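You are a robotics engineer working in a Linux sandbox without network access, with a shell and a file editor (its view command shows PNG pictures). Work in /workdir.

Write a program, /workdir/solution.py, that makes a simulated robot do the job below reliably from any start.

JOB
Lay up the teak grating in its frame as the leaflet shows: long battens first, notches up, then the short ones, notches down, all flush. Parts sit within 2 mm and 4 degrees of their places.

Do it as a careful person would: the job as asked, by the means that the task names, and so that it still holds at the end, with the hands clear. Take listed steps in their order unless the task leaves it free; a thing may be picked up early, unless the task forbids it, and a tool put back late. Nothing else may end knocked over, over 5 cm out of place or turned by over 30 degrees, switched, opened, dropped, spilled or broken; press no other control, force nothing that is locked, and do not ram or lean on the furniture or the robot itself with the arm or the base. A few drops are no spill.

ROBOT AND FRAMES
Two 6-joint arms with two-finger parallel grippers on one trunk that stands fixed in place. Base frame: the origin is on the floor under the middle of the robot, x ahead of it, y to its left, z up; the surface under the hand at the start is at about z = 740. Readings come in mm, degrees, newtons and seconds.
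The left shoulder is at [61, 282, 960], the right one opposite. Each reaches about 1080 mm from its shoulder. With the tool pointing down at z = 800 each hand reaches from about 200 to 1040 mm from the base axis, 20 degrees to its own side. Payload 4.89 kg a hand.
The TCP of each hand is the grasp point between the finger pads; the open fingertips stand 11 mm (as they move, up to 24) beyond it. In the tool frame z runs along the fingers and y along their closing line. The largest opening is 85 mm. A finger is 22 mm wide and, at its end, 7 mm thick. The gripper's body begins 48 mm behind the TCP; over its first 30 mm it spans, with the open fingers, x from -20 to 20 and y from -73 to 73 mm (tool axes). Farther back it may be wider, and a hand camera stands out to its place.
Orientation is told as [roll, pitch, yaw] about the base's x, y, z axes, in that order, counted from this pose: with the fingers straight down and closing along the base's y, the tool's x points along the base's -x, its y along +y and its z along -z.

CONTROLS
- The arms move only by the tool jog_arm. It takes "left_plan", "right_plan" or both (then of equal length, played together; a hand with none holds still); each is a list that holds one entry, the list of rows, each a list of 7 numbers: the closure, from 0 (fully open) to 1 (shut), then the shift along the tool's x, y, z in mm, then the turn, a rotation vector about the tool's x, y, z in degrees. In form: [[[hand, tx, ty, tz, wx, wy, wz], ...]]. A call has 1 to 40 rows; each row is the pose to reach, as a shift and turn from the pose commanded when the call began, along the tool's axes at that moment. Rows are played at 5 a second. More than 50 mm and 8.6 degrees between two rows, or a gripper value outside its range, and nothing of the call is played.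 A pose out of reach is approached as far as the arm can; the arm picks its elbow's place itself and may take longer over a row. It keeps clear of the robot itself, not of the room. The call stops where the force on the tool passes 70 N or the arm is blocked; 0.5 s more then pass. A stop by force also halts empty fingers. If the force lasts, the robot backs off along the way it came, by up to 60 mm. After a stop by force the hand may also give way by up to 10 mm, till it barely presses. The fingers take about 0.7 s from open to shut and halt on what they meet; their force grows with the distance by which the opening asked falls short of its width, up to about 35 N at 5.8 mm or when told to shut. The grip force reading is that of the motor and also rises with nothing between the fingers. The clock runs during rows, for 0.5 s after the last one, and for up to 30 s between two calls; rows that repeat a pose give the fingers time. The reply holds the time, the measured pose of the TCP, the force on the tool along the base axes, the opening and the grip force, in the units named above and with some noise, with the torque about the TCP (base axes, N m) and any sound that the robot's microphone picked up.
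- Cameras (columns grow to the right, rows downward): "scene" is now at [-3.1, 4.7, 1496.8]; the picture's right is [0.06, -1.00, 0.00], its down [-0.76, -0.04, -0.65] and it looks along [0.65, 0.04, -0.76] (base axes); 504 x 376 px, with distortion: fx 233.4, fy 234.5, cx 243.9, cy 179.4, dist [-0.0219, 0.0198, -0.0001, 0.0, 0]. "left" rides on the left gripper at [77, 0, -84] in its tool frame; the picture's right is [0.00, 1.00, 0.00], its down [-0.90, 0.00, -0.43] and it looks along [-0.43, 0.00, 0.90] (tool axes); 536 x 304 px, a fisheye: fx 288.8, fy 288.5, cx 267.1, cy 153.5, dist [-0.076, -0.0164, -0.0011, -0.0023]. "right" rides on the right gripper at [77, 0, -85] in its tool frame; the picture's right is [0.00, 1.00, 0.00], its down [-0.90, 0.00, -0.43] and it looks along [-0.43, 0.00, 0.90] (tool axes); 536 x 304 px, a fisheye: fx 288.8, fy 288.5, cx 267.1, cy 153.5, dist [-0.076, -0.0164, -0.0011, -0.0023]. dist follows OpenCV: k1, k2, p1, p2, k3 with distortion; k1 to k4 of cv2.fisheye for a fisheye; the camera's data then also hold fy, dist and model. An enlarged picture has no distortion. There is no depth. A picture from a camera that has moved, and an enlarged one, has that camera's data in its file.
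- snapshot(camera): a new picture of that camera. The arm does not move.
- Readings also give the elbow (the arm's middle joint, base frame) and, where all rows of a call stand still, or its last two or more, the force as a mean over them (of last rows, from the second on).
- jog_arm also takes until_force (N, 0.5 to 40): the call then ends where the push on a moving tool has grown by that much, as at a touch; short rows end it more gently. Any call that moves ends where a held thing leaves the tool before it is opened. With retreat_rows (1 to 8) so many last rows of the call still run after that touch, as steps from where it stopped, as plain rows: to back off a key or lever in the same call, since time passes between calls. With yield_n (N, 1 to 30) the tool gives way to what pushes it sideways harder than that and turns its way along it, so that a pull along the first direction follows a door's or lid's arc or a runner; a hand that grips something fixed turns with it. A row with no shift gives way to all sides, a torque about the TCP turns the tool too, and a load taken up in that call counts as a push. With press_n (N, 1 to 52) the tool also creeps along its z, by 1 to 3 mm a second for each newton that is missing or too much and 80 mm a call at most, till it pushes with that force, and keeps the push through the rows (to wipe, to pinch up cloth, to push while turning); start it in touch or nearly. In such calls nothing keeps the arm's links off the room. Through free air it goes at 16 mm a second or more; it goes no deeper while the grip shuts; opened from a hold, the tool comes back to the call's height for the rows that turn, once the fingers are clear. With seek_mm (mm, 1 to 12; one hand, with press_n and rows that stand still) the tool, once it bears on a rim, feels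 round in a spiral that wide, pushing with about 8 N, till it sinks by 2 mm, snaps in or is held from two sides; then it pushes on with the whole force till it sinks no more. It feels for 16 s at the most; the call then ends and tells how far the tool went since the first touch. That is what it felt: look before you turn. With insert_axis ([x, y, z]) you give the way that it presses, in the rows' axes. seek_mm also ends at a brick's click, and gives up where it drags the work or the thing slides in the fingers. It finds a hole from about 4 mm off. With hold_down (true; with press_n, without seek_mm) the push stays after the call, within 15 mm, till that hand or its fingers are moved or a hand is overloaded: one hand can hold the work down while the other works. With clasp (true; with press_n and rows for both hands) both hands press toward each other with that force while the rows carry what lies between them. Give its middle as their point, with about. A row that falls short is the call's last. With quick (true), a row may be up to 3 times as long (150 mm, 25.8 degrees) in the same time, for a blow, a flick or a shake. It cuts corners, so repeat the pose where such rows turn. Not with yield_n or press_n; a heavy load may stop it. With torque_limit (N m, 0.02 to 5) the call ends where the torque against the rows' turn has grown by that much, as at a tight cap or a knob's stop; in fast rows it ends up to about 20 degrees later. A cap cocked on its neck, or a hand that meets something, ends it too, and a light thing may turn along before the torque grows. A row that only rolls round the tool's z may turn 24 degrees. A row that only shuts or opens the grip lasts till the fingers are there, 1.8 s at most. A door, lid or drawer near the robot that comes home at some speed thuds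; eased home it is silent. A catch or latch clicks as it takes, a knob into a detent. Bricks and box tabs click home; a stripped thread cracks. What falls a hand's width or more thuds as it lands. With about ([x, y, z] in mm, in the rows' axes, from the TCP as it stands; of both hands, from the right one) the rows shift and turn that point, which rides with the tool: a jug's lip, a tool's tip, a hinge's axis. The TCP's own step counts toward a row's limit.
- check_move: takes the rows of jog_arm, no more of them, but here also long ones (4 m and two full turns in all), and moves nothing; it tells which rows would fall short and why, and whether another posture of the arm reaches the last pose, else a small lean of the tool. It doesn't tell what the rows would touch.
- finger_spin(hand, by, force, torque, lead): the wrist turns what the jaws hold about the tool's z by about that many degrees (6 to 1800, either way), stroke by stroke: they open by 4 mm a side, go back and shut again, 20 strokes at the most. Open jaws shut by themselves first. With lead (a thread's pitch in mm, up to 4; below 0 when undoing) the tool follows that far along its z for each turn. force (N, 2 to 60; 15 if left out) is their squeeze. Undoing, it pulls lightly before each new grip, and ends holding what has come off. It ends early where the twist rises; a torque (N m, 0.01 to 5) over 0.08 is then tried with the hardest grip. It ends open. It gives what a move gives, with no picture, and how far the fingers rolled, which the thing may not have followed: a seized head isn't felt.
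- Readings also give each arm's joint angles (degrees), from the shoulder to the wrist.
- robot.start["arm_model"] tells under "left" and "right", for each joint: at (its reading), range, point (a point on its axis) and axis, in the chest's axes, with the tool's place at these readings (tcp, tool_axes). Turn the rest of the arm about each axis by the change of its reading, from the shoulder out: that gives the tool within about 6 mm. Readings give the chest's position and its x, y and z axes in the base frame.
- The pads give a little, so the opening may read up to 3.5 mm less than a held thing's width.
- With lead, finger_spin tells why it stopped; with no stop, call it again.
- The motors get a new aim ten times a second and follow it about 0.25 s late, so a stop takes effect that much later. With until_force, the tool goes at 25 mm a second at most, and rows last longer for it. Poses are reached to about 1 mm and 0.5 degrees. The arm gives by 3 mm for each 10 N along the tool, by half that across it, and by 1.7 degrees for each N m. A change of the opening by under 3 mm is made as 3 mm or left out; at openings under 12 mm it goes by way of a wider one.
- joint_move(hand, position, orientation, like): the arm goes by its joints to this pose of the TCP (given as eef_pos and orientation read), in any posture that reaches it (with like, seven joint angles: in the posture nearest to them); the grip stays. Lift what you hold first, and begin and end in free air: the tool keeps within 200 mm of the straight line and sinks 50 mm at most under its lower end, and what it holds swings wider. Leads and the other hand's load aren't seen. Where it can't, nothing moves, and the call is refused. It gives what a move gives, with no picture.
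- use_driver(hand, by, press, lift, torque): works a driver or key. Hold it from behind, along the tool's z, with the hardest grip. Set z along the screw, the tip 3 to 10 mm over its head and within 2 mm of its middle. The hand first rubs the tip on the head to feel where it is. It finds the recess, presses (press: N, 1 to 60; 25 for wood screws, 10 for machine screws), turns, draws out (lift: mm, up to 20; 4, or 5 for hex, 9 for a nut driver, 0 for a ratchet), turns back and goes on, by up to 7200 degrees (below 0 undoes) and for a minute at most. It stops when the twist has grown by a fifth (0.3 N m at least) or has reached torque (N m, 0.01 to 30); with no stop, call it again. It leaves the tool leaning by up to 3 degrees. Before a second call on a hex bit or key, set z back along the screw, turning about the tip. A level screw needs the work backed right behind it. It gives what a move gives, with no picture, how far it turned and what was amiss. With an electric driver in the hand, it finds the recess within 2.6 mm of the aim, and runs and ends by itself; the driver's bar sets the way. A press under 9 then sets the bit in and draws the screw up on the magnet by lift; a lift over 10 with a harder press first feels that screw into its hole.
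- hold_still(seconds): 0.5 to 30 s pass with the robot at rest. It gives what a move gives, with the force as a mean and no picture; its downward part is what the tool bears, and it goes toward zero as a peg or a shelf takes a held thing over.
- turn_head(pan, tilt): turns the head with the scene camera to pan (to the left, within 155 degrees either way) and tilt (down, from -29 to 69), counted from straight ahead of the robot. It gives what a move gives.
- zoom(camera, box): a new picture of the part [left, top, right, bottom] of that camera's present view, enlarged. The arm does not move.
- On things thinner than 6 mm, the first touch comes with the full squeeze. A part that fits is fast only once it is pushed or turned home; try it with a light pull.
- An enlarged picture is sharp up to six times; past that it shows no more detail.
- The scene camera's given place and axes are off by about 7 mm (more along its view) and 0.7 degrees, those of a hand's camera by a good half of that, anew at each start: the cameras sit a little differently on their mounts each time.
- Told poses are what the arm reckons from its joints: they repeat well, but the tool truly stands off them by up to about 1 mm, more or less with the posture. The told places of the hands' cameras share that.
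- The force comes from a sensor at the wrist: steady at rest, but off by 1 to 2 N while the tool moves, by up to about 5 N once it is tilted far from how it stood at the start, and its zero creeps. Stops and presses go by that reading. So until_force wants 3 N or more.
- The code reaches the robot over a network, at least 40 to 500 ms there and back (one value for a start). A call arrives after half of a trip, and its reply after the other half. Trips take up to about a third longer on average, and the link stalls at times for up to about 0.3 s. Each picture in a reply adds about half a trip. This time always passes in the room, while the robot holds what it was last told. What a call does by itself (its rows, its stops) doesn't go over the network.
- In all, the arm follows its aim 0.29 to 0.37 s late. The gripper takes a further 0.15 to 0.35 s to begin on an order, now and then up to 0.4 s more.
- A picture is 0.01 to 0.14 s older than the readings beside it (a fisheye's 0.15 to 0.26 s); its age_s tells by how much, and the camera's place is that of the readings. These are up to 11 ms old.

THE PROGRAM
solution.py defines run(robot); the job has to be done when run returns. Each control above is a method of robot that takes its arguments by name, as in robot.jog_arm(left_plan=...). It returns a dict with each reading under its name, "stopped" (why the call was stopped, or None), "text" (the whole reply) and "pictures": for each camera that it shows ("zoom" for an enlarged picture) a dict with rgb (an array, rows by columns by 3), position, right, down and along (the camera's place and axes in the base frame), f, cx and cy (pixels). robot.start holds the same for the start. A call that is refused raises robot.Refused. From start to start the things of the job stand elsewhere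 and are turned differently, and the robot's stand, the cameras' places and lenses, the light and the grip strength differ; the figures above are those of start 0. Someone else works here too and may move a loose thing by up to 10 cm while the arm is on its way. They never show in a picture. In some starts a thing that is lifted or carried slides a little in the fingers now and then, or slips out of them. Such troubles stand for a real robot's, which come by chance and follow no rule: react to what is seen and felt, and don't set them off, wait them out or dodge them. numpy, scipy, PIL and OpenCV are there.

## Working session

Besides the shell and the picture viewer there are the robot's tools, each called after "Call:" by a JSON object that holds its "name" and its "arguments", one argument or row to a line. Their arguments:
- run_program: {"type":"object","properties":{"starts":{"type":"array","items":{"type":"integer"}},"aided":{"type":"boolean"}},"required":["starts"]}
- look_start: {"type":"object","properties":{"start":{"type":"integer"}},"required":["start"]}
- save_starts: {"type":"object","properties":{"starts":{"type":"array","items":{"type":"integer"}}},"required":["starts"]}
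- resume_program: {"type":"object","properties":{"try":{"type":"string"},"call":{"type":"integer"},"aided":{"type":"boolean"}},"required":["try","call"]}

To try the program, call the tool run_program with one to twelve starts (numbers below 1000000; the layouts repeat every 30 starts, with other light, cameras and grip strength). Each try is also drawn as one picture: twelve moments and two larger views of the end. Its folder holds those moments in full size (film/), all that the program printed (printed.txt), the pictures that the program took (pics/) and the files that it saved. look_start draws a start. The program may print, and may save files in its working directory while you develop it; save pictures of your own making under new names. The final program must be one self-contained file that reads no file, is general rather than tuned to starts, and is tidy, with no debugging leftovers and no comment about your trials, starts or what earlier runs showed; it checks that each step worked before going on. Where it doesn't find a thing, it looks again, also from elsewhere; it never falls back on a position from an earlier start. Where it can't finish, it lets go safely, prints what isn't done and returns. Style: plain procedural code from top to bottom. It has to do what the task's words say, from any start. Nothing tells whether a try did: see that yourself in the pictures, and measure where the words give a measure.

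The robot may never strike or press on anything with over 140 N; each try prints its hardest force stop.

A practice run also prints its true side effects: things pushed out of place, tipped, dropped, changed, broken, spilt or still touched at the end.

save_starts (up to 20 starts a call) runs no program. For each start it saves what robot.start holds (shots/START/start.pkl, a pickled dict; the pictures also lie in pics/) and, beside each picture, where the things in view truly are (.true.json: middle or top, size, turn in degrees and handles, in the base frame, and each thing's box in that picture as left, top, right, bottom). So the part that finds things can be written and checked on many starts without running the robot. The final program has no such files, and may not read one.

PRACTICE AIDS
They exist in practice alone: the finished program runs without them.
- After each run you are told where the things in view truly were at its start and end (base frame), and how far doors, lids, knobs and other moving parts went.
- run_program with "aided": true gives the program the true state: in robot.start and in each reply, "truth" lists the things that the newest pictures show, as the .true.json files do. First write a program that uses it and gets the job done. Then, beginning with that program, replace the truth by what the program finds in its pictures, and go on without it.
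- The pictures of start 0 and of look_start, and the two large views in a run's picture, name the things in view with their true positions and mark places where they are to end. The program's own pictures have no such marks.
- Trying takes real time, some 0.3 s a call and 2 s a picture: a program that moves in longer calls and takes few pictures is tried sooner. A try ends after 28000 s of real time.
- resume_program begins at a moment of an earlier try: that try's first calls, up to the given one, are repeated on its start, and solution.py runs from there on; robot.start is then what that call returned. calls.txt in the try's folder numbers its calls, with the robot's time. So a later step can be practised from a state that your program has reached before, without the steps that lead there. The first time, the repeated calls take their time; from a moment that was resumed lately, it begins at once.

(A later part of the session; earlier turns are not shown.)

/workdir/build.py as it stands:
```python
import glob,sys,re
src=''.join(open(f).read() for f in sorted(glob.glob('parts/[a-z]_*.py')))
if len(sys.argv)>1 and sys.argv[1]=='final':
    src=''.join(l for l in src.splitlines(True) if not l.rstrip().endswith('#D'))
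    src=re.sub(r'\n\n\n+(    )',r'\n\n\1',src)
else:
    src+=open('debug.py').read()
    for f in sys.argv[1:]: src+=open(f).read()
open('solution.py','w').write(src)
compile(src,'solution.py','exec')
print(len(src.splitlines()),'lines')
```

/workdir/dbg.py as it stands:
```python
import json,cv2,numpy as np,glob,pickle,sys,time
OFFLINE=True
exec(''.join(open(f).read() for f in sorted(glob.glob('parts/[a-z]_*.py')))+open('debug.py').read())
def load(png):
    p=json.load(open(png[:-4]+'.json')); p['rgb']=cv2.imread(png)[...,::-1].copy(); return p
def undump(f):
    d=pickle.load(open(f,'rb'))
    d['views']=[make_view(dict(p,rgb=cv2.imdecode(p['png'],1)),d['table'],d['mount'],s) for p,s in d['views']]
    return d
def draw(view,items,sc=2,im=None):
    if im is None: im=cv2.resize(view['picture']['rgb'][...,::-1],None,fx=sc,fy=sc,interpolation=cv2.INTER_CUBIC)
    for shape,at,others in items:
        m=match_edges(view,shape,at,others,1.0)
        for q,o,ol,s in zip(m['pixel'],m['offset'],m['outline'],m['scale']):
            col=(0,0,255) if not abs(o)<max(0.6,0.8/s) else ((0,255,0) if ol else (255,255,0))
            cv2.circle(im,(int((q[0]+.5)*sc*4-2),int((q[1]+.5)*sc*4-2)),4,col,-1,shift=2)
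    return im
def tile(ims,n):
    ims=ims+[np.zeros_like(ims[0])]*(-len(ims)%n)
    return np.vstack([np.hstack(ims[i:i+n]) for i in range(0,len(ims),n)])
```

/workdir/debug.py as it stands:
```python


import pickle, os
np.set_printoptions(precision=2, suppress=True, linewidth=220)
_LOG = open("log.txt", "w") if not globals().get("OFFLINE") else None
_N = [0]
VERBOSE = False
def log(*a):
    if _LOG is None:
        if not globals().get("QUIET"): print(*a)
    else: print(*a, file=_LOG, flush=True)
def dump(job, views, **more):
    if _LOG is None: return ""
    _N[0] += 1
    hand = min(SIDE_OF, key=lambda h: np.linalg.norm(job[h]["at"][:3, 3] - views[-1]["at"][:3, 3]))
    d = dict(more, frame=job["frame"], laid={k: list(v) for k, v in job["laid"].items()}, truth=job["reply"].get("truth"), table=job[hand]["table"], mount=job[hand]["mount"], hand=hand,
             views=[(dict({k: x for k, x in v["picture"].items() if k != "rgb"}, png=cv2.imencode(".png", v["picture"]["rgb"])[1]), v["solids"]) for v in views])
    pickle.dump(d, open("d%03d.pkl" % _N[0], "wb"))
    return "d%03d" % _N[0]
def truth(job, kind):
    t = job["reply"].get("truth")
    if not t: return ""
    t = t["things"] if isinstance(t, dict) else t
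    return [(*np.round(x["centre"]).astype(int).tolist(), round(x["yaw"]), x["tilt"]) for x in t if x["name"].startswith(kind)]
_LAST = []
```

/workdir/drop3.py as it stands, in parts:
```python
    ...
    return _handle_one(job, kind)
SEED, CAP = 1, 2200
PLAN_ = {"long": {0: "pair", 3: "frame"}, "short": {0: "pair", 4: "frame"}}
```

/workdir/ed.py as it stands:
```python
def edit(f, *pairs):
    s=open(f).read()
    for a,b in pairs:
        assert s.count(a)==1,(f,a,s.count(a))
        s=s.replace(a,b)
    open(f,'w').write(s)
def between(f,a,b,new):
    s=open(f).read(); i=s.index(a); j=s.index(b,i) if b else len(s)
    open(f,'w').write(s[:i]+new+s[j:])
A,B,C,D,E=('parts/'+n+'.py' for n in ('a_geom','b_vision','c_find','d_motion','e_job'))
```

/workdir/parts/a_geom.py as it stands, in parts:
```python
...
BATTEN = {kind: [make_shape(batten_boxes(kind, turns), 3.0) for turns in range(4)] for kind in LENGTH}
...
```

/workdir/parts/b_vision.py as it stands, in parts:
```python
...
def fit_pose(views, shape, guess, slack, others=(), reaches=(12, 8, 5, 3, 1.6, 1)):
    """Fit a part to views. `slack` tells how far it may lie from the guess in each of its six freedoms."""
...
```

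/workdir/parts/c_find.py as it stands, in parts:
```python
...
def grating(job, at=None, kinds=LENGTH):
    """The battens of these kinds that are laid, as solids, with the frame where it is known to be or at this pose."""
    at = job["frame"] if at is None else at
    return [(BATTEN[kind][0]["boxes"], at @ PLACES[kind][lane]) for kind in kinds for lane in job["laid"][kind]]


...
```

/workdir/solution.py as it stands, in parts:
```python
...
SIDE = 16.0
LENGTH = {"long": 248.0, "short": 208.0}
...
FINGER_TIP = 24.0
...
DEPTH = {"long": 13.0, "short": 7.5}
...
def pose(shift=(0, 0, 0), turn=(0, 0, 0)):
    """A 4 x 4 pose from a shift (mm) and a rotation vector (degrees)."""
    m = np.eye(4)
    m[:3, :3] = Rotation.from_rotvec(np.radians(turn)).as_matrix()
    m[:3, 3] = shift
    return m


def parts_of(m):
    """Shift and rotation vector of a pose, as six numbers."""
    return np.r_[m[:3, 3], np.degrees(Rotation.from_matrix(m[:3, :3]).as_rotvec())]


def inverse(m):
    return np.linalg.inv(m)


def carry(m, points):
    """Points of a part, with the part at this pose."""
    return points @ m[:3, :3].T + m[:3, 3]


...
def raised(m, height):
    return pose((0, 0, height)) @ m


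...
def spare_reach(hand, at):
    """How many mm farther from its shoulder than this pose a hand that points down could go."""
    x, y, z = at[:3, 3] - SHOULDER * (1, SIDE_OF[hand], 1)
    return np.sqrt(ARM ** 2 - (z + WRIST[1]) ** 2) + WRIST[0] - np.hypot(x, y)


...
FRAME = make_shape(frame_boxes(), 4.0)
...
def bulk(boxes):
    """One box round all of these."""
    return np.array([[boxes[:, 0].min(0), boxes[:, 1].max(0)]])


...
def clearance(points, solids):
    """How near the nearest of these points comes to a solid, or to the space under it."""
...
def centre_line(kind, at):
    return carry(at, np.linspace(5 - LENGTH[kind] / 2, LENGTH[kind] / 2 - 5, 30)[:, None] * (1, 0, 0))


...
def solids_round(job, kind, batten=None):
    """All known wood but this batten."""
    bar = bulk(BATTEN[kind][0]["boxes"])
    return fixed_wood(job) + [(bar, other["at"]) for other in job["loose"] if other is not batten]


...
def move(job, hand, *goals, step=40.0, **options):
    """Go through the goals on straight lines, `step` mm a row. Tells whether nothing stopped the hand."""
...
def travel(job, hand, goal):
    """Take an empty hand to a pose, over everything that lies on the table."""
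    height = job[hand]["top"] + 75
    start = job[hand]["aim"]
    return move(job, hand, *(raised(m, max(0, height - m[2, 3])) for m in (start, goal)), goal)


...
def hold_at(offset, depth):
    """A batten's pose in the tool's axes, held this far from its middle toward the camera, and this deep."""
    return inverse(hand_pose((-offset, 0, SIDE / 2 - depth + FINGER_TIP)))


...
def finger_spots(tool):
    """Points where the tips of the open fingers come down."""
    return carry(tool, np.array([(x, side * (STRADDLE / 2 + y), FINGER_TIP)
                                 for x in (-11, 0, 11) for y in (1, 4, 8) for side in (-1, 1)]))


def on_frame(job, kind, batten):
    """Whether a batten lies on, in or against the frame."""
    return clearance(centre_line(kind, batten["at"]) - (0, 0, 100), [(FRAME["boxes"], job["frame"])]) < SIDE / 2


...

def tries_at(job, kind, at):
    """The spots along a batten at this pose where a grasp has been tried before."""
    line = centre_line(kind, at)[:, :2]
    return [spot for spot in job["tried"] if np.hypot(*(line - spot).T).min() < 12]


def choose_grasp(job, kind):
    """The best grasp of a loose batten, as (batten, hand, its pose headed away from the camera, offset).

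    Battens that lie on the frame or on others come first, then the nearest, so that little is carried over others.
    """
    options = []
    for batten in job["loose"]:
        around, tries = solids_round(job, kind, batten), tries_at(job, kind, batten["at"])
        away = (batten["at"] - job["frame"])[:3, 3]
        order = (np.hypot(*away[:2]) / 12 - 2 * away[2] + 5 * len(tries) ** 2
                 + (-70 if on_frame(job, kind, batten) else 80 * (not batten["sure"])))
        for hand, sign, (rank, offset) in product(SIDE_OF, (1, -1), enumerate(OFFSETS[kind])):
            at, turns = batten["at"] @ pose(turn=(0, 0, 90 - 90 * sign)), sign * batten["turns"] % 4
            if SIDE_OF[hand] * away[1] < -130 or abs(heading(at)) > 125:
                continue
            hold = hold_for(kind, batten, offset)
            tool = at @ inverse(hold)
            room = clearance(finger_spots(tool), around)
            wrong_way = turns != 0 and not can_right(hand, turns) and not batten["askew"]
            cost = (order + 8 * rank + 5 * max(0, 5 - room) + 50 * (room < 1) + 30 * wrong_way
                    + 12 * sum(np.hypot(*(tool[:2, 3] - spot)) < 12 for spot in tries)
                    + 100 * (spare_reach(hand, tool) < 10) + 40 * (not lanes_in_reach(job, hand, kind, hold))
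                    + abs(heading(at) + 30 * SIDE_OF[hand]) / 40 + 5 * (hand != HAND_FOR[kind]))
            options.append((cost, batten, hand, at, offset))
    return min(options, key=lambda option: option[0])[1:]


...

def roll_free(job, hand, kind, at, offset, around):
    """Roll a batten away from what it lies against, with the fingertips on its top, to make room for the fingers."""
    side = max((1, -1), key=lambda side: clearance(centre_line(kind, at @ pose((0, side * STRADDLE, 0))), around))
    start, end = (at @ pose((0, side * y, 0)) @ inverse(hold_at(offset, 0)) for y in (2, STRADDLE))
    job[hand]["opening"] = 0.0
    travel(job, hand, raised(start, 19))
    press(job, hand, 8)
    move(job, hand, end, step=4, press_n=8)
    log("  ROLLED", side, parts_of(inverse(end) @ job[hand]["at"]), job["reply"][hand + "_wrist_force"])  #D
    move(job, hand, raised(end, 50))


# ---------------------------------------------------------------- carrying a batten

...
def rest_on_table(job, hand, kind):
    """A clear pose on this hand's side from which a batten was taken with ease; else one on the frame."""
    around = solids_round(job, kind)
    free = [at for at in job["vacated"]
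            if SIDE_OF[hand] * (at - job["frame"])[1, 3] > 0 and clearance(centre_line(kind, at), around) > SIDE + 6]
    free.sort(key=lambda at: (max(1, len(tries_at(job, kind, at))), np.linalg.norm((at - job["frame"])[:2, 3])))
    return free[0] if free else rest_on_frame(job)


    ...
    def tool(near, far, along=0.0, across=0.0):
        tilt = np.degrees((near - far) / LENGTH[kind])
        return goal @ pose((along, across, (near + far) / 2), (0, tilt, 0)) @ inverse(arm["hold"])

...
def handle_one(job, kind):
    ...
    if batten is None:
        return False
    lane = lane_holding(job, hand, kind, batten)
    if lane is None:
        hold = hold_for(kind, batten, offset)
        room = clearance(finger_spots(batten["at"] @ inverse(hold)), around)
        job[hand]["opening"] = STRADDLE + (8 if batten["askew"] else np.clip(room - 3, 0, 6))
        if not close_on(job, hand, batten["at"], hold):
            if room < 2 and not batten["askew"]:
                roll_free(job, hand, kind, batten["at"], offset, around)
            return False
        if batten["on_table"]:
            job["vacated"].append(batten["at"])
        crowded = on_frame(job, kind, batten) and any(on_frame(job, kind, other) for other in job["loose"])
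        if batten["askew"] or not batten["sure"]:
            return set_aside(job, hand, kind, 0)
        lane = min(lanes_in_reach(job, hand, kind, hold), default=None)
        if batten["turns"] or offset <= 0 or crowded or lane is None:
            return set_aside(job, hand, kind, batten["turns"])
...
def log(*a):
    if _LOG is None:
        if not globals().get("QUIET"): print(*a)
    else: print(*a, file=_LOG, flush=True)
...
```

```bash
cd /workdir; ls runs | tail -4; for r in 025_start139 025_start140; do echo == $r; grep -E "DROP|ROLLED|inspect|blocked|set aside|found|pressed|!!" runs/$r/log.txt | sed -E 's/\[\(.*//' | cut -c1-130 | head -95; done
```

```text
023_start135
024_start135
025_start139
025_start140
== 025_start139
   found 4 of 4 doubtful 0 
long left 93 inspect [586.94 351.14 747.75] -85.8 offset 60 d002
DROP pair long left [652.73 360.81] -89 gap 4.0
  set aside left 0 None
   found 4 of 4 doubtful 0 
long left 140 inspect [730.96 386.52 747.71] -96.8 offset 60 d004
  pressed left [-0.3 -0.3] 0.0
long left 186 inspect [516.91 403.37 746.68] -102.1 offset 60 d006
  pressed left [ 0.  -0.1] 0.0
long left 232 inspect [653.1  361.4  747.91] -88.8 offset 60 d008
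  ROLLED -1 [-0.61  1.15  0.2  -0.1  -0.    0.07] [2.0, 0.2, 6.3]
   found 2 of 2 doubtful 0 
long left 266 inspect [672.22 358.95 748.44] -89.1 offset 60 d010
  pressed left [-0.2 -0.3] 0.0
long left 313 inspect [631.29 360.73 748.07] -92.6 offset 60 d012
DROP frame long left [651.16 188.24] -6 gap 1.2
  set aside left 0 None
   found 1 of 1 doubtful 0 
long left 353 inspect [651.98 188.57 749.9 ] -6.3 offset 60 d014
  ROLLED 1 [ 0.51 -0.33  3.5   0.   -0.3   0.21] [-0.6, 0.3, 0.5]
   found 1 of 1 doubtful 0 
long left 385 inspect [651.83 188.66 749.71] -6.4 offset 100 d016
  ROLLED 1 [ 0.79  0.    4.8   0.1  -0.   -0.12] [-0.2, 0.3, 1.0]
   found 1 of 1 doubtful 0 
long left 417 inspect [651.85 188.68 749.71] -6.7 offset 60 d018
  ROLLED 1 [-0.53  0.39  6.02  0.1   0.02  0.13] [-1.2, 1.2, 0.3]
   found 1 of 1 doubtful 0 
long left 449 inspect [651.27 188.74 751.66] -6.4 offset 20 d020
  ROLLED 1 [ 0.36  0.24  4.8  -0.1  -0.    0.06] [-0.2, 0.3, -0.5]
   found 1 of 1 doubtful 0 
long left 482 inspect [651.46 188.99 750.56] -7.0 offset 100 d022
  ROLLED 1 [ 0.09  0.53  6.94 -0.2   0.21  0.12] [-0.8, 0.6, 0.6]
   found 1 of 1 doubtful 0 
long left 514 inspect [651.42 189.11 750.16] -7.0 offset 60 d024
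  ROLLED 1 [-0.36 -0.73  6.19  0.1   0.02 -0.34] [-0.9, 0.2, -0.5]
   found 1 of 1 doubtful 0 
long left 546 inspect [651.38 188.54 749.89] -7.0 offset -20 d026
  ROLLED 1 [0.1  0.34 6.3  0.2  0.1  0.28] [-0.3, 0.0, 0.1]
   found 1 of 1 doubtful 0 
long left 578 inspect [651.47 189.39 751.18] -7.1 offset 20 d028
  ROLLED 1 [-0.38  0.47  6.98  0.1  -0.08  0.12] [-0.5, 0.2, 0.3]
   found 1 of 1 doubtful 0 
long left 610 inspect [651.56 189.91 749.93] -7.2 offset 100 d030
  ROLLED 1 [ 0.56  0.33  1.46 -0.    0.06 -0.02] [-0.7, -0.3, 0.6]
   found 1 of 1 doubtful 0 
long left 648 inspect [653.33 203.5  749.49] -6.2 offset 60 d032
  set aside left 3 [627.11  22.74 774.81]
long right 672 inspect [627.11  22.74 774.81] -6.3 offset 60 d033
  set aside left 0 [585.82 351.25 747.62]
long left 724 inspect [585.82 351.25 747.62] 94.5 offset 60 d034
  pressed left [-0.3 -0.2] 0.0
   found 5 of 5 doubtful 0 
short right 804 inspect [ 605.45 -155.76  748.21] 3.7 offset 40 d038
DROP pair short right [ 551.87 -192.51] 1 gap 3.4
  set aside right 0 None
   found 5 of 5 doubtful 0 
short right 852 inspect [ 657.79 -260.37  748.12] -4.5 offset 40 d040
  pressed right [ 0.1 -0.1] 0.0
short right 899 inspect [ 528.44 -331.04  747.26] 16.6 offset 40 d042
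  pressed right [-0.1  0. ] 0.0
short right 947 inspect [ 565.31 -450.72  746.41] -2.4 offset 40 d044
  pressed right [-0.1 -0.1] 0.0
short right 999 inspect [ 551.25 -193.38  747.57] 0.8 offset 40 d046
  ROLLED 1 [ 0.06 -0.17  4.3   0.1   0.3  -0.06] [-0.1, -0.7, 1.1]
   found 2 of 2 doubtful 0 
short right 1038 inspect [ 552.66 -211.93  747.52] 1.1 offset 40 d048
  ROLLED -1 [-0.16 -0.74  8.4  -0.1   0.   -0.  ] [0.4, 0.0, 1.5]
   found 2 of 2 doubtful 0 
short right 1076 inspect [ 552.29 -211.92  747.85] 1.1 offset 80 d050
  ROLLED -1 [ 0.3  -0.47  4.8   0.1   0.1   0.07] [-0.2, 0.0, 1.0]
   found 2 of 2 doubtful 0 
short right 1115 inspect [ 550.84 -192.72  748.37] 1.0 offset -40 d052
  set aside right 0 [ 606.46 -154.37  747.96]
short right 1138 inspect [ 606.46 -154.37  747.96] 3.4 offset 80 d053
  pressed right [-0.1  0. ] 0.0
short right 1190 inspect [ 552.77 -222.36  747.88] -3.8 offset 40 d055
  set aside right 1 [626.91  22.69 773.67]
short left 1216 inspect [626.91  22.69 773.67] -6.3 offset 40 d056
  set aside right 0 [ 657.6  -258.95  748.67]
short right 1260 inspect [ 657.6  -258.95  748.67] -4.7 offset 80 d057
DROP frame short right [ 613.94 -105.92] -6 gap 2.9
  set aside right 0 None
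   found 1 of 1 doubtful 0 
short right 1298 inspect [ 611.82 -105.75  750.74] -7.0 offset 40 d059
  ROLLED -1 [ 0.61 -0.09  4.86  0.1  -0.05  0.2 ] [0.0, -0.6, 1.0]
   found 1 of 1 doubtful 0 
short right 1336 inspect [ 611.07 -113.99  752.32] -9.0 offset -80 d061
   found 1 of 1 doubtful 0 
short right 1367 inspect [ 611.35 -114.14  751.97] -9.0 offset -40 d063
   found 1 of 1 doubtful 0 
short right 1401 inspect [ 611.57 -114.15  752.01] -9.0 offset -80 d065
   found 1 of 1 doubtful 0 
short right 1434 inspect [ 611.26 -113.99  752.21] -8.9 offset -40 d067
   found 1 of 1 doubtful 0 
short right 1468 inspect [ 611.11 -114.01  752.57] -9.0 offset -80 d069
== 025_start140
   found 4 of 4 doubtful 0 
long left 77 inspect [663.   317.66 746.61] -88.7 offset 60 d002
   !! left 85 [662.  378.6 811.8] [ 0.14 -0.11 -0.5   0.1   0.    0.1 ] 0.0 stopped in row 4 (left hand): the held thing left the 
  set aside left 0 None
   found 4 of 4 doubtful 0 
long left 112 inspect [468.23 364.25 750.4 ] -105.4 offset 60 d004
  pressed left [-0.3 -0.1] 0.0
long left 163 inspect [560.96 323.33 747.22] -95.2 offset 60 d006
   !! left 174 [581.4 152.9 811.7] [65.3  -4.08 -0.4  -0.    0.3   0.95] 0.0 stopped in row 8 (left hand): the held thing left the
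  set aside left 0 None
   found 3 of 3 doubtful 0 
long left 201 inspect [572.51 176.19 765.92] -94.1 offset 60 d008
   !! left 212 [583.4  85.6 810.9] [-0.75 -0.69  0.4   0.2  -0.3   0.08] 0.0 stopped in row 6 (left hand): the held thing left the
  set aside left 0 None
   found 3 of 3 doubtful 0 
long left 238 inspect [583.45  31.66 762.48] -90.5 offset 60 d010
  pressed left [-0.1 -0.2] 0.0
long left 288 inspect [744.39 348.25 746.78] -92.3 offset 60 d012
  pressed left [-0.1 -0.2] 0.0
long left 342 inspect [662.94 320.6  746.17] 90.2 offset 60 d014
DROP frame long left [608.47 148.89] 0 gap 3.3
  set aside left 0 None
   found 1 of 1 doubtful 0 
long left 387 inspect [607.62 147.84 749.22] 0.4 offset 60 d016
  ROLLED 1 [0.14 0.06 3.82 0.1  0.04 0.16] [-0.7, 0.1, -0.6]
   found 1 of 1 doubtful 0 
long left 423 inspect [607.66 147.64 749.37] 0.4 offset 100 d018
  ROLLED 1 [ 0.21  0.33  4.5  -0.1   0.17 -0.09] [-0.7, -0.5, -0.7]
   found 1 of 1 doubtful 0 
long left 459 inspect [607.44 147.75 749.71] 0.4 offset 60 d020
  ROLLED 1 [ 0.37  0.72  3.46 -0.1   0.05  0.02] [-0.1, -0.7, -0.8]
   found 1 of 1 doubtful 0 
long left 495 inspect [607.61 147.49 749.35] 0.4 offset 20 d022
  ROLLED 1 [-0.23  0.11  0.93  0.3  -0.11 -0.41] [-1.9, -0.1, 5.1]
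   found 1 of 1 doubtful 0 
long left 531 inspect [607.65 164.14 750.4 ] 0.5 offset 60 d024
  set aside left 0 [608.53 165.38 748.  ]
long left 553 inspect [608.53 165.38 748.  ] 0.3 offset 100 d025
  set aside left 0 [561.94 323.89 744.6 ]
long left 586 inspect [561.94 323.89 744.6 ] 84.9 offset 60 d026
  set aside right 0 [604.13 -21.27 772.8 ]
long left 640 inspect [604.13 -21.27 772.8 ] 0.0 offset 60 d027
  pressed left [-0.5 -0.1] 0.0
   found 5 of 5 doubtful 0 
short right 717 inspect [ 615.02 -215.31  747.85] 8.1 offset 40 d031
DROP pair short right [ 658.52 -263.36] 1 gap 3.4
  set aside right 0 None
   found 5 of 5 doubtful 0 
short right 767 inspect [ 640.58 -321.3   749.11] 3.3 offset 40 d033
  pressed right [-0.3 -0.4] 0.0
short right 818 inspect [ 606.06 -365.13  747.86] -0.8 offset 40 d035
  pressed right [-0.3 -0.2] 0.0
short right 870 inspect [ 607.85 -472.49  747.75] -38.3 offset 40 d037
  pressed right [-0.4 -0.3] 0.0
short right 942 inspect [ 670.05 -283.84  749.02] 0.4 offset 40 d039
  ROLLED -1 [-0.39  1.07  0.2  -0.2  -0.    0.03] [-0.6, 2.4, 6.6]
   found 2 of 2 doubtful 0 
short right 982 inspect [ 658.71 -263.03  748.22] -0.4 offset 40 d041
  pressed right [-0.1 -0.2] 0.0
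short right 1031 inspect [ 670.16 -303.7   748.31] 0.5 offset 40 d043
DROP frame short right [ 601.39 -152.31] 0 gap 3.6
  set aside right 0 None
   found 1 of 1 doubtful 0 
short right 1076 inspect [ 600.71 -153.2   750.86] 0.1 offset 40 d045
  ROLLED -1 [-0.23  0.05  3.3   0.2  -0.02  0.07] [-0.5, -0.4, -0.1]
   found 1 of 1 doubtful 0 
short right 1112 inspect [ 600.78 -152.79  750.79] 0.1 offset 80 d047
  ROLLED -1 [-0.07 -0.09  5.37  0.2   0.2  -0.  ] [-0.6, 0.0, -0.5]
   found 1 of 1 doubtful 0 
short right 1149 inspect [ 600.62 -152.6   750.29] 0.1 offset 40 d049
  ROLLED -1 [-0.12  0.02  4.58 -0.    0.09  0.1 ] [-0.3, 0.2, -0.2]
   found 1 of 1 doubtful 0 
short right 1185 inspect [ 600.55 -152.65  750.85] 0.1 offset 0 d051
  ROLLED -1 [ 0.2  -0.01  6.37 -0.1  -0.08  0.08] [-0.4, -0.2, -0.3]
   found 1 of 1 doubtful 0 
short right 1222 inspect [ 600.51 -152.67  751.2 ] 0.2 offset 80 d053
  ROLLED -1 [ 0.2  -0.    3.39  0.1   0.02  0.01] [-0.8, 0.3, -0.2]
   found 1 of 1 doubtful 0 
short right 1258 inspect [ 600.62 -152.75  750.69] 0.2 offset 40 d055
   found 1 of 1 doubtful 0 
short right 1281 inspect [ 600.33 -152.74  751.12] 0.1 offset -40 d057
   found 1 of 1 doubtful 0 
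short right 1301 inspect [ 600.24 -152.55  751.03] 0.1 offset 0 d059
  ROLLED -1 [ 0.21 -0.12  5.16 -0.1   0.29 -0.02] [-0.3, 0.2, -0.1]
   found 1 of 1 doubtful 0 
short right 1338 inspect [ 600.52 -152.2   750.98] 0.1 offset 80 d061
  ROLLED -1 [-0.16 -0.15  2.68  0.   -0.16  0.12] [-1.2, 0.4, -0.4]
   found 1 of 1 doubtful 0 
short right 1379 inspect [ 599.92 -159.53  753.39] 0.1 offset -80 d063
   found 1 of 1 doubtful 0 
short right 1414 inspect [ 600.21 -159.41  752.85] 0.1 offset 40 d065
   found 1 of 1 doubtful 0 
short right 1448 inspect [ 600.16 -159.56  752.74] 0.1 offset -40 d067
   found 0 of 1 doubtful 3 
   found 1 of 1 doubtful 3 
```

```bash
cd /workdir && cat > e6.py <<'EOF'
exec(open('ed.py').read())
between(E,'def roll_free(','# ---------------------------------------------------------------- carrying a batten','''def push_along(job, hand, kind, at, around):
    """Push a batten that leaves the fingers no room by one end, till its other end stands free."""
    half, options = LENGTH[kind] / 2, []
    for way, length, aside in product((1, -1), (50, 70, 90), (5, -5)):
        start, end = (at @ pose((way * (x - half - 16), aside, 0)) @ inverse(hold_at(0, 10)) for x in (0, length + 5))
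        tips = carry(start, np.array(list(product((-11, 11), (-7, 7), [FINGER_TIP]))))
        grasp = at @ inverse(hold_at(-way * (half - 30 + length), DEPTH[kind]))
        room = min(clearance(tips, around), 5) + min(clearance(finger_spots(grasp), around), 5)
        cost = length - 20 * room + 50 * tries_near(job, start) + 300 * (spare_reach(hand, start) < 5)
        options.append((cost, start, end))
    _, start, end = min(options, key=lambda option: option[0])
    job["tried"].append(start[:2, 3])
    job[hand]["opening"] = 0.0
    travel(job, hand, raised(start, 25))
    if move(job, hand, start, step=5, until_force=5):
        move(job, hand, end, step=5, until_force=8)
    log("  PUSHED", parts_of(inverse(at) @ start)[:3], parts_of(inverse(at) @ job[hand]["at"])[:3], job["reply"][hand + "_wrist_force"], job["reply"]["stopped"])  #D
    move(job, hand, raised(job[hand]["at"], 60), step=20)


''')
edit(E,
('''            if room < 2 and not batten["askew"]:
                roll_free(job, hand, kind, batten["at"], offset, around)
''','''            if room < 2 and gap_to_frame(job, kind, batten) > SIDE / 4:
                push_along(job, hand, kind, batten["at"], around)
'''),
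('''def on_frame(job, kind, batten):
    """Whether a batten lies on, in or against the frame."""
    return clearance(centre_line(kind, batten["at"]) - (0, 0, 100), [(FRAME["boxes"], job["frame"])]) < SIDE / 2
''','''def gap_to_frame(job, kind, batten):
    """How far a batten's centre line stays from the frame, as seen from above."""
    return clearance(centre_line(kind, batten["at"]) - (0, 0, 100), [(bulk(FRAME["boxes"]), job["frame"])])


def on_frame(job, kind, batten):
    return gap_to_frame(job, kind, batten) < SIDE / 2
'''),
('''def tries_at(job, kind, at):
    """The spots along a batten at this pose where a grasp has been tried before."""
    line = centre_line(kind, at)[:, :2]
    return [spot for spot in job["tried"] if np.hypot(*(line - spot).T).min() < 12]
''','''def tries_near(job, points):
    """How often the fingers were sent to any of these points before."""
    return sum(np.hypot(*(np.atleast_2d(points)[:, :2] - spot).T).min() < 12 for spot in job["tried"])
'''),
('''        around, tries = solids_round(job, kind, batten), tries_at(job, kind, batten["at"])
''','''        around, tries = solids_round(job, kind, batten), tries_near(job, centre_line(kind, batten["at"]))
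'''),
('5 * len(tries) ** 2','5 * tries ** 2'),
('''                    + 12 * sum(np.hypot(*(tool[:2, 3] - spot)) < 12 for spot in tries)
''','''                    + 12 * tries_near(job, tool[:3, 3])
'''),
('50 * tries_near(job, start)','50 * tries_near(job, start[:3, 3])'),
('''    free.sort(key=lambda at: (max(1, len(tries_at(job, kind, at))), np.linalg.norm((at - job["frame"])[:2, 3])))
''','''    free.sort(key=lambda at: (max(1, tries_near(job, centre_line(kind, at))), np.hypot(*(at - job["frame"])[:2, 3])))
'''))
EOF
python e6.py; python build.py final; awk 'length>120' solution.py; cp solution.py final_v5.py; sed -i 's/^SEED, CAP = 1, 2200/SEED, CAP = 1, 1500/' drop3.py; python build.py drop3.py
```

```text
1217 lines
1307 lines
```

Call:
{"name": "run_program", "arguments": {
  "starts": [139,140],
  "aided": true
}}

```text
start 139: the program ran to its end; ended at 1093 s after 529 calls; force stops 0; side effects: none; picture: runs/026_start139/film.png
truly, at the start (base frame, mm): grating frame middle [569.0, 44.0, 754.0], turned -98.0 degrees; long batten middle [515.0, 403.0, 748.0], turned -102.0 degrees; long batten middle [585.0, 351.0, 748.0], turned -85.0 degrees; long batten middle [671.0, 360.0, 748.0], turned -89.0 degrees; long batten middle [729.0, 387.0, 748.0], turned -97.0 degrees; short batten middle [605.0, -155.0, 748.0], turned 4.0 degrees; short batten middle [553.0, -211.0, 748.0], turned 1.0 degrees; short batten middle [658.0, -260.0, 748.0], turned -5.0 degrees; short batten middle [528.0, -330.0, 748.0], turned 17.0 degrees; short batten middle [565.0, -449.0, 748.0], turned -2.0 degrees; leaflet middle [887.0, -315.0, 873.0], turned -88.0 degrees; leaflet middle [871.0, 350.0, 873.0], turned 90.0 degrees
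truly, at the end (base frame, mm): grating frame middle [571.0, 43.0, 754.0], turned -97.0 degrees; long batten middle [512.0, 51.0, 757.0], turned -97.0 degrees; long batten middle [631.0, 35.0, 757.0], turned 83.0 degrees; long batten middle [591.0, 41.0, 757.0], turned 83.0 degrees; long batten middle [551.0, 46.0, 757.0], turned -97.0 degrees; short batten middle [561.0, -36.0, 757.0], turned -8.0 degrees; short batten middle [566.0, 3.0, 757.0], turned -7.0 degrees; short batten middle [581.0, 122.0, 757.0], turned -7.0 degrees; short batten middle [576.0, 83.0, 757.0], turned -7.0 degrees; short batten middle [571.0, 43.0, 757.0], turned -7.0 degrees

start 140: the program ran to its end; ended at 1062 s after 508 calls; force stops 0; side effects: none; picture: runs/026_start140/film.png
truly, at the start (base frame, mm): grating frame middle [605.0, 0.0, 754.0], turned -90.0 degrees; long batten middle [469.0, 367.0, 748.0], turned -105.0 degrees; long batten middle [562.0, 324.0, 748.0], turned -95.0 degrees; long batten middle [664.0, 319.0, 748.0], turned 91.0 degrees; long batten middle [745.0, 349.0, 748.0], turned -92.0 degrees; short batten middle [616.0, -214.0, 748.0], turned 8.0 degrees; short batten middle [672.0, -282.0, 748.0], turned 1.0 degrees; short batten middle [642.0, -321.0, 748.0], turned 3.0 degrees; short batten middle [607.0, -364.0, 748.0], turned -1.0 degrees; short batten middle [609.0, -472.0, 748.0], turned -38.0 degrees; leaflet middle [871.0, 300.0, 873.0], turned 90.0 degrees; leaflet middle [897.0, -348.0, 873.0], turned -89.0 degrees
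truly, at the end (base frame, mm): grating frame middle [605.0, -1.0, 754.0], turned -90.0 degrees; long batten middle [546.0, -1.0, 757.0], turned -90.0 degrees; long batten middle [666.0, -1.0, 757.0], turned 90.0 degrees; long batten middle [626.0, -1.0, 757.0], turned 90.0 degrees; long batten middle [586.0, -1.0, 757.0], turned -90.0 degrees; short batten middle [606.0, -41.0, 757.0], turned 0.0 degrees; short batten middle [606.0, -81.0, 757.0], turned 0.0 degrees; short batten middle [605.0, 79.0, 757.0], turned 0.0 degrees; short batten middle [606.0, -1.0, 757.0], turned 0.0 degrees; short batten middle [605.0, 39.0, 757.0], turned 0.0 degrees
```

```bash
cd /workdir; for r in 026_start139 026_start140; do echo == $r; grep -E "DROP|PUSHED|inspect|blocked|set aside|found|pressed|!!" runs/$r/log.txt | sed -E 's/\[\(.*//' | cut -c1-150; done
```

```text
== 026_start139
   found 4 of 4 doubtful 0 
long left 70 inspect [586.24 350.54 747.95] -85.6 offset 60 d002
DROP pair long left [652.61 360.41] -89 gap 4.0
  set aside left 0 None
   found 4 of 4 doubtful 0 
long left 122 inspect [516.56 403.83 746.8 ] -102.3 offset 60 d004
  pressed left [-0.4 -0.5] 0.0
long left 169 inspect [730.95 386.8  747.3 ] -96.8 offset 60 d006
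  pressed left [-0.5 -0.4] 0.0
long left 214 inspect [654.03 361.98 747.66] -89.6 offset 60 d008
  PUSHED [-140.    5.   22.] [-106.75    4.88   22.4 ] [-0.7, 2.6, -0.2] stopped in row 9 (left hand): the force on the tool changed by as much as was
   found 2 of 2 doubtful 0 
long left 257 inspect [672.22 333.07 747.74] -88.8 offset 60 d010
  PUSHED [-140.    5.   22.] [-135.89    5.32   22.3 ] [-0.7, 1.9, 0.3] stopped in row 3 (left hand): the force on the tool changed by as much as was 
   found 2 of 2 doubtful 0 
long left 295 inspect [652.51 333.19 747.58] -90.1 offset 60 d012
  PUSHED [140.  -5.  22.] [84.96 -4.69 21.7 ] [-0.5, 0.4, 0.5] None
   found 2 of 2 doubtful 0 
long left 335 inspect [673.19 333.44 748.02] 91.2 offset 100 d014
  pressed left [-0.5 -0.4] 0.0
long left 388 inspect [652.82 383.51 748.31] -90.3 offset 60 d016
DROP frame long left [596.   188.61] -7 gap 1.2
  set aside left 0 None
   found 1 of 1 doubtful 0 
long left 429 inspect [594.34 191.51 751.39] -7.4 offset 60 d018
  PUSHED [-140.    5.   22.] [-84.84   5.32  22.2 ] [-1.4, 0.7, -0.6] None
   found 1 of 1 doubtful 0 
long left 462 inspect [645.14 183.85 751.47] -8.1 offset -100 d020
  set aside left 0 [586.19 350.89 745.7 ]
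long left 491 inspect [586.19 350.89 745.7 ] 94.5 offset 60 d021
  pressed left [-0.3 -0.4] 0.0
   found 5 of 5 doubtful 0 
short right 576 inspect [ 605.61 -155.69  748.83] 3.4 offset 40 d025
DROP pair short right [ 551.5  -192.63] 1 gap 3.4
  set aside right 0 None
   found 2 of 5 doubtful 3 
   found 4 of 5 doubtful 4 
   found 5 of 5 doubtful 4 
short right 699 inspect [ 655.93 -260.28  750.49] -4.8 offset 40 d029
  pressed right [-0.3 -0.3] 0.0
short right 746 inspect [ 527.52 -331.45  747.14] 17.0 offset 40 d031
  pressed right [-0.3 -0.3] 0.0
short right 802 inspect [ 564.21 -450.98  746.49] -2.4 offset 40 d033
  pressed right [-0.3 -0.4] 0.0
short right 849 inspect [ 550.47 -195.53  747.28] 0.4 offset 40 d035
  PUSHED [-120.    5.   22.] [-65.13   4.5   21.6 ] [0.1, -0.1, 0.7] None
   found 2 of 2 doubtful 0 
short right 896 inspect [ 551.71 -211.82  747.97] 0.7 offset 80 d037
  pressed right [-0.4 -0.4] 0.0
short right 941 inspect [ 598.89 -193.91  748.22] -0.0 offset 40 d039
DROP frame short right [ 552.91 -104.98] -8 gap 2.9
  set aside right 0 None
   found 1 of 1 doubtful 0 
short right 982 inspect [ 551.8  -105.81  750.98] -9.0 offset 40 d041
  PUSHED [-120.   -5.   22.] [-44.86  -4.74  21.98] [0.0, -0.2, 0.7] None
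   found 1 of 1 doubtful 0 
short right 1024 inspect [ 620.39 -118.43  751.83] -10.2 offset -80 d043
  set aside right 0 [ 606.29 -155.14  746.66]
short right 1046 inspect [ 606.29 -155.14  746.66] 3.5 offset 80 d044
  pressed right [-0.3 -0.5] 0.0
== 026_start140
   found 4 of 4 doubtful 0 
long left 77 inspect [663.35 317.91 746.9 ] -88.8 offset 60 d002
DROP pair long left [581.58 328.92] -95 gap 3.9
  set aside left 0 None
   found 4 of 4 doubtful 0 
long left 128 inspect [468.84 365.98 747.99] -105.4 offset 60 d004
   !! left 138 [508.3 292.5 811.3] [205.58 -36.65   0.     0.1    0.01   9.41] 0.0 stopped in row 5 (left hand): the held thing left the tool; the com
  set aside left 0 None
   found 4 of 4 doubtful 0 
long left 171 inspect [480.04 315.07 748.04] -103.4 offset 60 d006
  pressed left [-0.3 -0.1] 0.0
long left 222 inspect [745.15 348.68 746.55] -92.3 offset 60 d008
  pressed left [-0.3  0.1] 0.0
long left 273 inspect [561.64 323.43 747.16] -95.3 offset 60 d010
  PUSHED [-140.   -5.   22.] [-94.83  -5.77  22.3 ] [-1.0, 0.9, -0.6] stopped in row 12 (left hand): the force on the tool changed by as much as was a
   found 2 of 2 doubtful 0 
long left 317 inspect [581.78 329.11 746.81] -95.3 offset 100 d012
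  pressed left [-0.2 -0.2] 0.0
long left 368 inspect [558.17 283.16 747.1 ] -94.8 offset 60 d014
DROP frame long left [608.66 148.35] 0 gap 3.3
  set aside left 0 None
   found 1 of 1 doubtful 0 
long left 416 inspect [607.35 147.66 749.61] -0.1 offset 60 d016
  PUSHED [-140.    5.   22.] [-84.76   4.83  21.8 ] [-1.0, -0.2, -0.7] None
   found 1 of 1 doubtful 0 
long left 452 inspect [658.45 147.17 749.49] -0.3 offset -100 d018
  set aside left 0 [663.27 318.24 746.65]
long left 483 inspect [663.27 318.24 746.65] 91.2 offset 60 d019
  pressed left [-0.4 -0.1] 0.0
   found 5 of 5 doubtful 0 
short right 564 inspect [ 614.66 -215.05  747.96] 8.1 offset 40 d023
DROP pair short right [ 658.55 -263.25] 1 gap 3.4
  set aside right 0 None
   found 5 of 5 doubtful 0 
short right 614 inspect [ 640.34 -321.55  747.7 ] 3.2 offset 40 d025
  pressed right [-0.3 -0.1] 0.0
short right 666 inspect [ 605.91 -365.05  747.27] -0.9 offset 40 d027
   !! right 675 [ 566.8 -362.9  817.1] [0.12 0.18 0.3  0.   0.   0.09] 0.0 stopped in row 5 (right hand): the held thing left the tool; the commanded 
  set aside right 0 None
   found 4 of 4 doubtful 0 
short right 705 inspect [ 607.86 -472.58  747.48] -38.3 offset 40 d029
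  pressed right [-0.3 -0.3] 0.0
short right 760 inspect [ 604.9  -364.55  747.61] -1.1 offset 80 d031
  pressed right [-0.1 -0.1] 0.0
short right 811 inspect [ 657.84 -263.91  747.95] 0.5 offset 40 d033
  PUSHED [120.   5.  22.] [65.03  5.08 22.  ] [0.1, -0.2, 0.0] None
   found 2 of 2 doubtful 0 
short right 854 inspect [ 607.78 -264.48  748.42] 0.7 offset 80 d035
  pressed right [-0.2 -0.3] 0.0
short right 904 inspect [ 670.25 -283.02  748.08] -0.0 offset 40 d037
DROP frame short right [ 601.09 -150.76] 0 gap 3.6
  set aside right 0 None
   found 1 of 1 doubtful 0 
short right 948 inspect [ 600.5  -151.79  750.69] -0.1 offset 40 d039
  PUSHED [-120.   -5.   22.] [-44.83  -4.8   21.87] [-0.8, -0.1, -0.4] None
   found 1 of 1 doubtful 0 
short right 986 inspect [ 670.15 -151.2   751.14] 0.7 offset -80 d041
  set aside right 0 [ 616.12 -214.16  748.04]
short right 1010 inspect [ 616.12 -214.16  748.04] 8.0 offset 80 d042
  pressed right [-0.3  0. ] 0.0
```

```bash
cd /workdir && grep -A42 "DROP pair short" runs/026_start139/log.txt | grep -v peak | cut -c1-170; cat > t31.py <<'EOF'
exec(open('dbg.py').read())
ims=[]
for f in sys.argv[2:]:
    d=undump(f'{sys.argv[1]}/{f}.pkl'); ims+=[v['picture']['rgb'][...,::-1] for v in d['views']]
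    print(f,d['mount'][:3,3],parts_of(d['mount']),[v['picture'].get('age_s') for v in d['views']])
cv2.imwrite('view/m.png',tile(ims,3))
EOF
python t31.py runs/026_start139 d024 d026; grep -E "mount|calibration" runs/02[56]_start139/log.txt
```

```text
DROP pair short right [ 551.5  -192.63] 1 gap 3.4
  set aside right 0 None
   frame_in [571.61  42.77 765.4 ] -97.5 0.73
survey short right d026
      fit [ 655.93 -260.28  750.49] [  1.88   0.59 175.23] turns 0 edges 0.77 cross 0.52 True
      fit [ 561.5  -450.84  747.31] [  5.14   0.59 177.64] turns 0 edges 0.85 cross 0.45 True
      fit [ 527.52 -331.45  747.14] [-2.79 -0.92 17.03] turns 0 edges 0.85 cross 0.55 True
      fit [ 550.43 -211.93  748.67] [ 3.67 -0.26  0.59] turns 0 edges 0.60 cross 0.34 True
      fit [ 549.36 -194.14  748.62] [-8.25 -0.98  0.8 ] turns 0 edges 0.59 cross 0.34 True
      fit [ 549.59 -202.25  749.63] [ -2.9    1.47 174.47] turns 0 edges 0.24 cross 0.57 True
      fit [ 509.04 -197.99  748.82] [ -4.65   1.19 175.08] turns 0 edges 0.14 cross 0.06 True
      fit [ 589.24 -206.35  749.89] [ -4.13   1.49 174.38] turns 0 edges 0.15 cross 0.04 False
      fit [ 548.1  -205.13  751.35] [45.78  1.35  7.73] turns 3 edges 0.22 cross 0.26 True
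      fit [ 508.59 -210.64  752.56] [44.88  1.61  7.89] turns 3 edges 0.17 cross 0.11 True
      fit [ 586.87 -199.94  749.72] [45.99  1.28  7.2 ] turns 3 edges 0.17 cross 0.10 False
      fit [ 673.32 -561.93  749.83] [-6.42 -0.78  0.09] turns 3 edges 0.43 cross 0.11 False
      fit [ 713.9  -561.92  750.27] [-6.56 -0.58 -0.03] turns 3 edges 0.42 cross 0.11 False
      fit [ 754.4  -561.7   751.04] [-7.22 -0.83 -0.  ] turns 3 edges 0.39 cross 0.12 False
      fit [557.86 -85.43 773.3 ] [  4.78   0.64 172.62] turns 3 edges 0.47 cross 0.27 False
      fit [518.41 -80.29 772.28] [  8.39   0.76 172.46] turns 3 edges 0.47 cross 0.23 False
      fit [597.26 -90.71 774.2 ] [  8.83   1.03 172.35] turns 3 edges 0.42 cross 0.24 False
      fit [ 501.84 -202.52  746.2 ] [  3.34  -2.1  170.93] turns 0 edges 0.18 cross 0.20 False
      fit [ 461.07 -196.07  748.3 ] [  3.5   -1.78 170.89] turns 0 edges 0.13 cross 0.09 False
      fit [ 542.6  -209.1   745.15] [  3.44  -2.23 171.23] turns 0 edges 0.16 cross 0.06 False
      fit [ 847.7  -274.61  752.39] [ 1.71 -0.55 91.92] turns 2 edges 0.31 cross 0.42 False
      fit [ 846.3  -233.84  752.49] [ 2.16 -0.36 91.94] turns 2 edges 0.30 cross 0.31 False
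      fit [ 849.18 -314.14  751.93] [ 1.79 -0.59 91.98] turns 2 edges 0.28 cross 0.36 False
d024 [-2.4   1.16 -0.73] [-2.4   1.16 -0.73  0.38 -0.09  0.22] [0.228, 0.241, 0.233, 0.233]
d026 [-2.4   1.16 -0.73] [-2.4   1.16 -0.73  0.38 -0.09  0.22] [0.232, 0.221, 0.214, 0.237]
runs/025_start139/log.txt:right calibration views [0.21 0.32 0.33 0.26] 764.7
runs/025_start139/log.txt:right calibration views [0.88 0.87 0.89 0.86] 764.8
runs/025_start139/log.txt:right mount [ -2.59   0.68  -0.39   0.31  -0.04   0.04 628.15  43.33 -96.07] [0.4  0.48 0.42 0.35]
runs/025_start139/log.txt:left calibration views [0.88 0.9  0.9  0.84] 765.5
runs/025_start139/log.txt:left mount [  2.     1.09   0.14  -0.38  -0.75  -0.23 629.23  43.02 -96.22] [0.41 0.47 0.46 0.36]
runs/026_start139/log.txt:right calibration views [0.9  0.9  0.89 0.87] 765.0
runs/026_start139/log.txt:right mount [ -2.4    1.16  -0.73   0.38  -0.09   0.22 569.29  44.3  -97.82] [0.39 0.39 0.39 0.43]
runs/026_start139/log.txt:left calibration views [0.86 0.9  0.91 0.86] 765.7
runs/026_start139/log.txt:left mount [  2.26   1.49  -0.16  -0.31  -0.8   -0.29 570.24  44.01 -97.76] [0.34 0.44 0.45 0.34]
```

View /workdir/view/m.png

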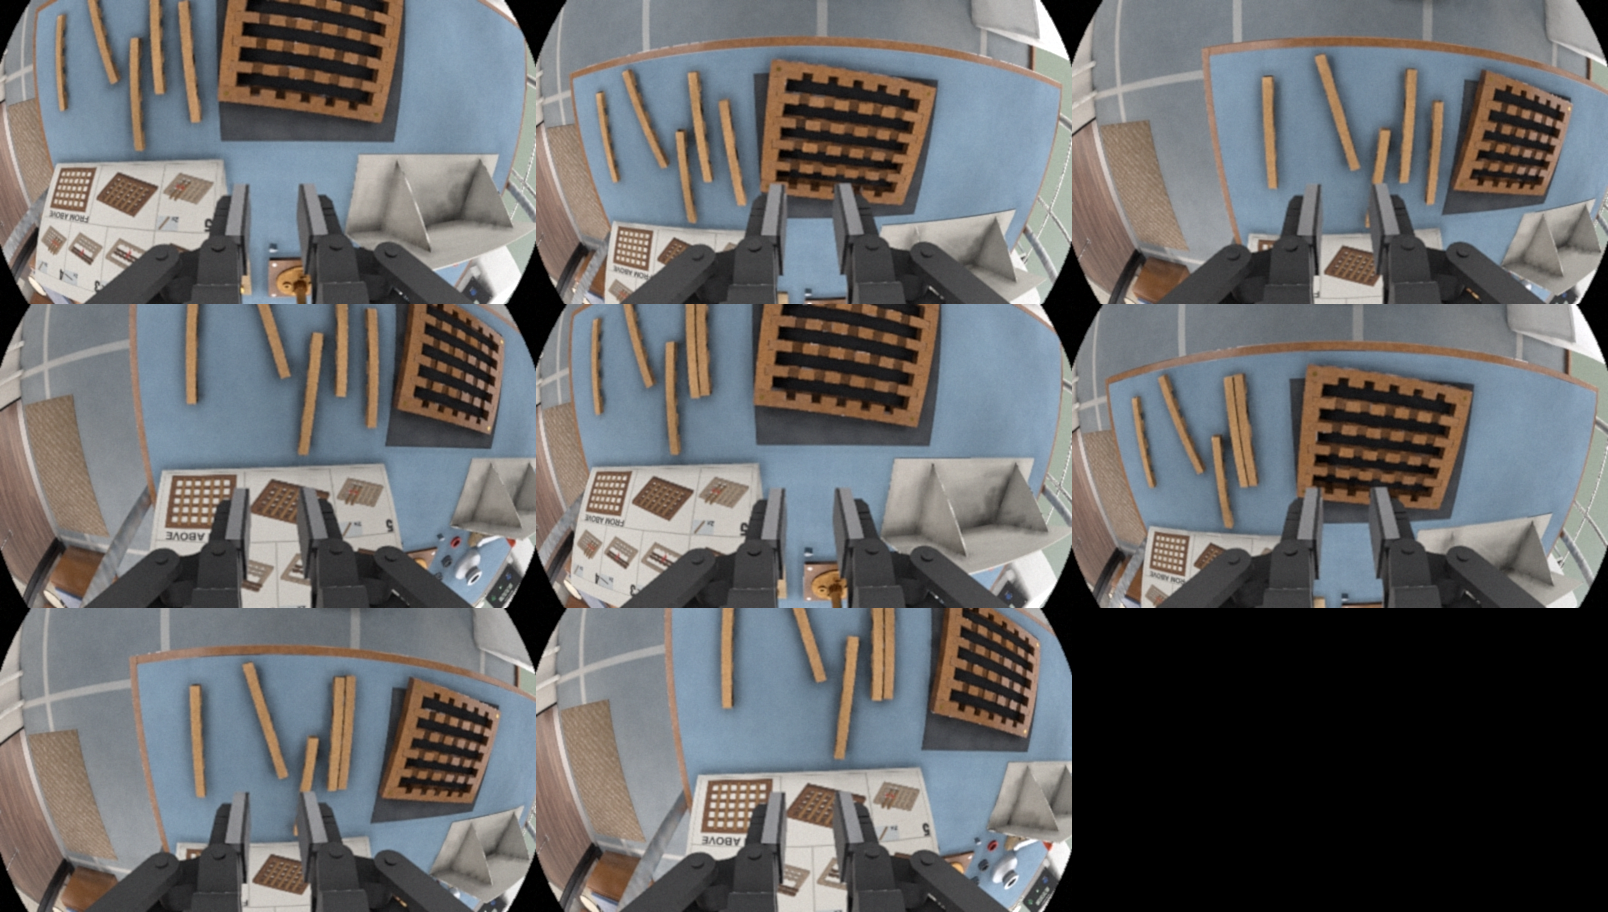

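```bash
cd /workdir && cat > t32.py <<'EOF'
exec(open('dbg.py').read())
for f in sys.argv[2:]:
    d=undump(f'{sys.argv[1]}/{f}.pkl'); job={'frame':d['frame'],'laid':d['laid']}
    t=d['truth']; t=t['things'] if isinstance(t,dict) else t
    B=[pose(x['centre'],(0,0,x['yaw'])) for x in t if x['name'].startswith('short')]
    for v in d['views']:
        fit=fit_pose([v],FRAME,d['frame'],(5,5,0.3,0.1,0.1,1),grating(job),(6,3,1.6,1))
        o=[fit_pose([v],BATTEN['short'][0],b,(5,3,0.2,0.2,0.2,0.5),(),(5,3,1.6,1)) for b in B]
        print(f,v['at'][:3,3].round(),(fit['at']-d['frame'])[:2,3],round(fit['edges'],2),[ (x['at']-b)[:2,3].round(1).tolist() for x,b in zip(o,B)])
EOF
python t32.py runs/026_start139 d024 d026; awk '$2>596 && $2<625' runs/026_start139/calls.txt
```

```text
d024 [ 556.  -30. 1203.] [-0.51  0.45] 0.77 [[0.2, -0.7], [-1.0, -0.7], [-1.0, -0.2], [-0.1, 0.0], [-1.0, 0.5]]
d024 [ 386.  -29. 1203.] [-0.9  -0.35] 0.78 [[0.5, -1.1], [-0.7, -1.2], [0.2, -0.9], [-1.2, -0.7], [-0.4, -0.5]]
d024 [ 385. -330. 1203.] [ 0.04 -0.42] 0.86 [[0.6, -1.3], [-0.8, -1.3], [0.7, -1.1], [0.4, -1.5], [-1.0, -1.6]]
d024 [ 556. -330. 1203.] [1.14 0.97] 0.79 [[1.3, 0.1], [0.6, 0.0], [-0.1, 0.4], [0.7, -0.5], [-0.4, -0.3]]
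d026 [ 555.  -30. 1202.] [-0.9   0.26] 0.77 [[-2.8, -0.6], [-2.8, -1.6], [-3.4, -1.5], [-3.1, -0.7], [-4.8, -0.7]]
d026 [ 386.  -30. 1202.] [-0.65  0.15] 0.75 [[-1.1, -0.4], [-0.9, -1.7], [-0.6, -1.0], [-0.8, -0.7], [-0.9, -0.6]]
d026 [ 387. -330. 1203.] [ 0.52 -0.01] 0.82 [[1.1, -0.3], [-0.5, -1.3], [1.0, -1.2], [0.8, -1.6], [0.5, -1.8]]
d026 [ 557. -329. 1202.] [0.26 1.59] 0.78 [[-0.5, 1.2], [0.1, -0.2], [-0.8, 0.4], [0.0, -0.4], [-1.1, -0.3]]
304 597.2 s jog_arm
305 599.9 s jog_arm
306 600.0 s snapshot
307 602.0 s jog_arm
308 602.2 s snapshot
309 604.9 s jog_arm
310 605.0 s snapshot
311 607.0 s jog_arm
312 607.2 s snapshot
```

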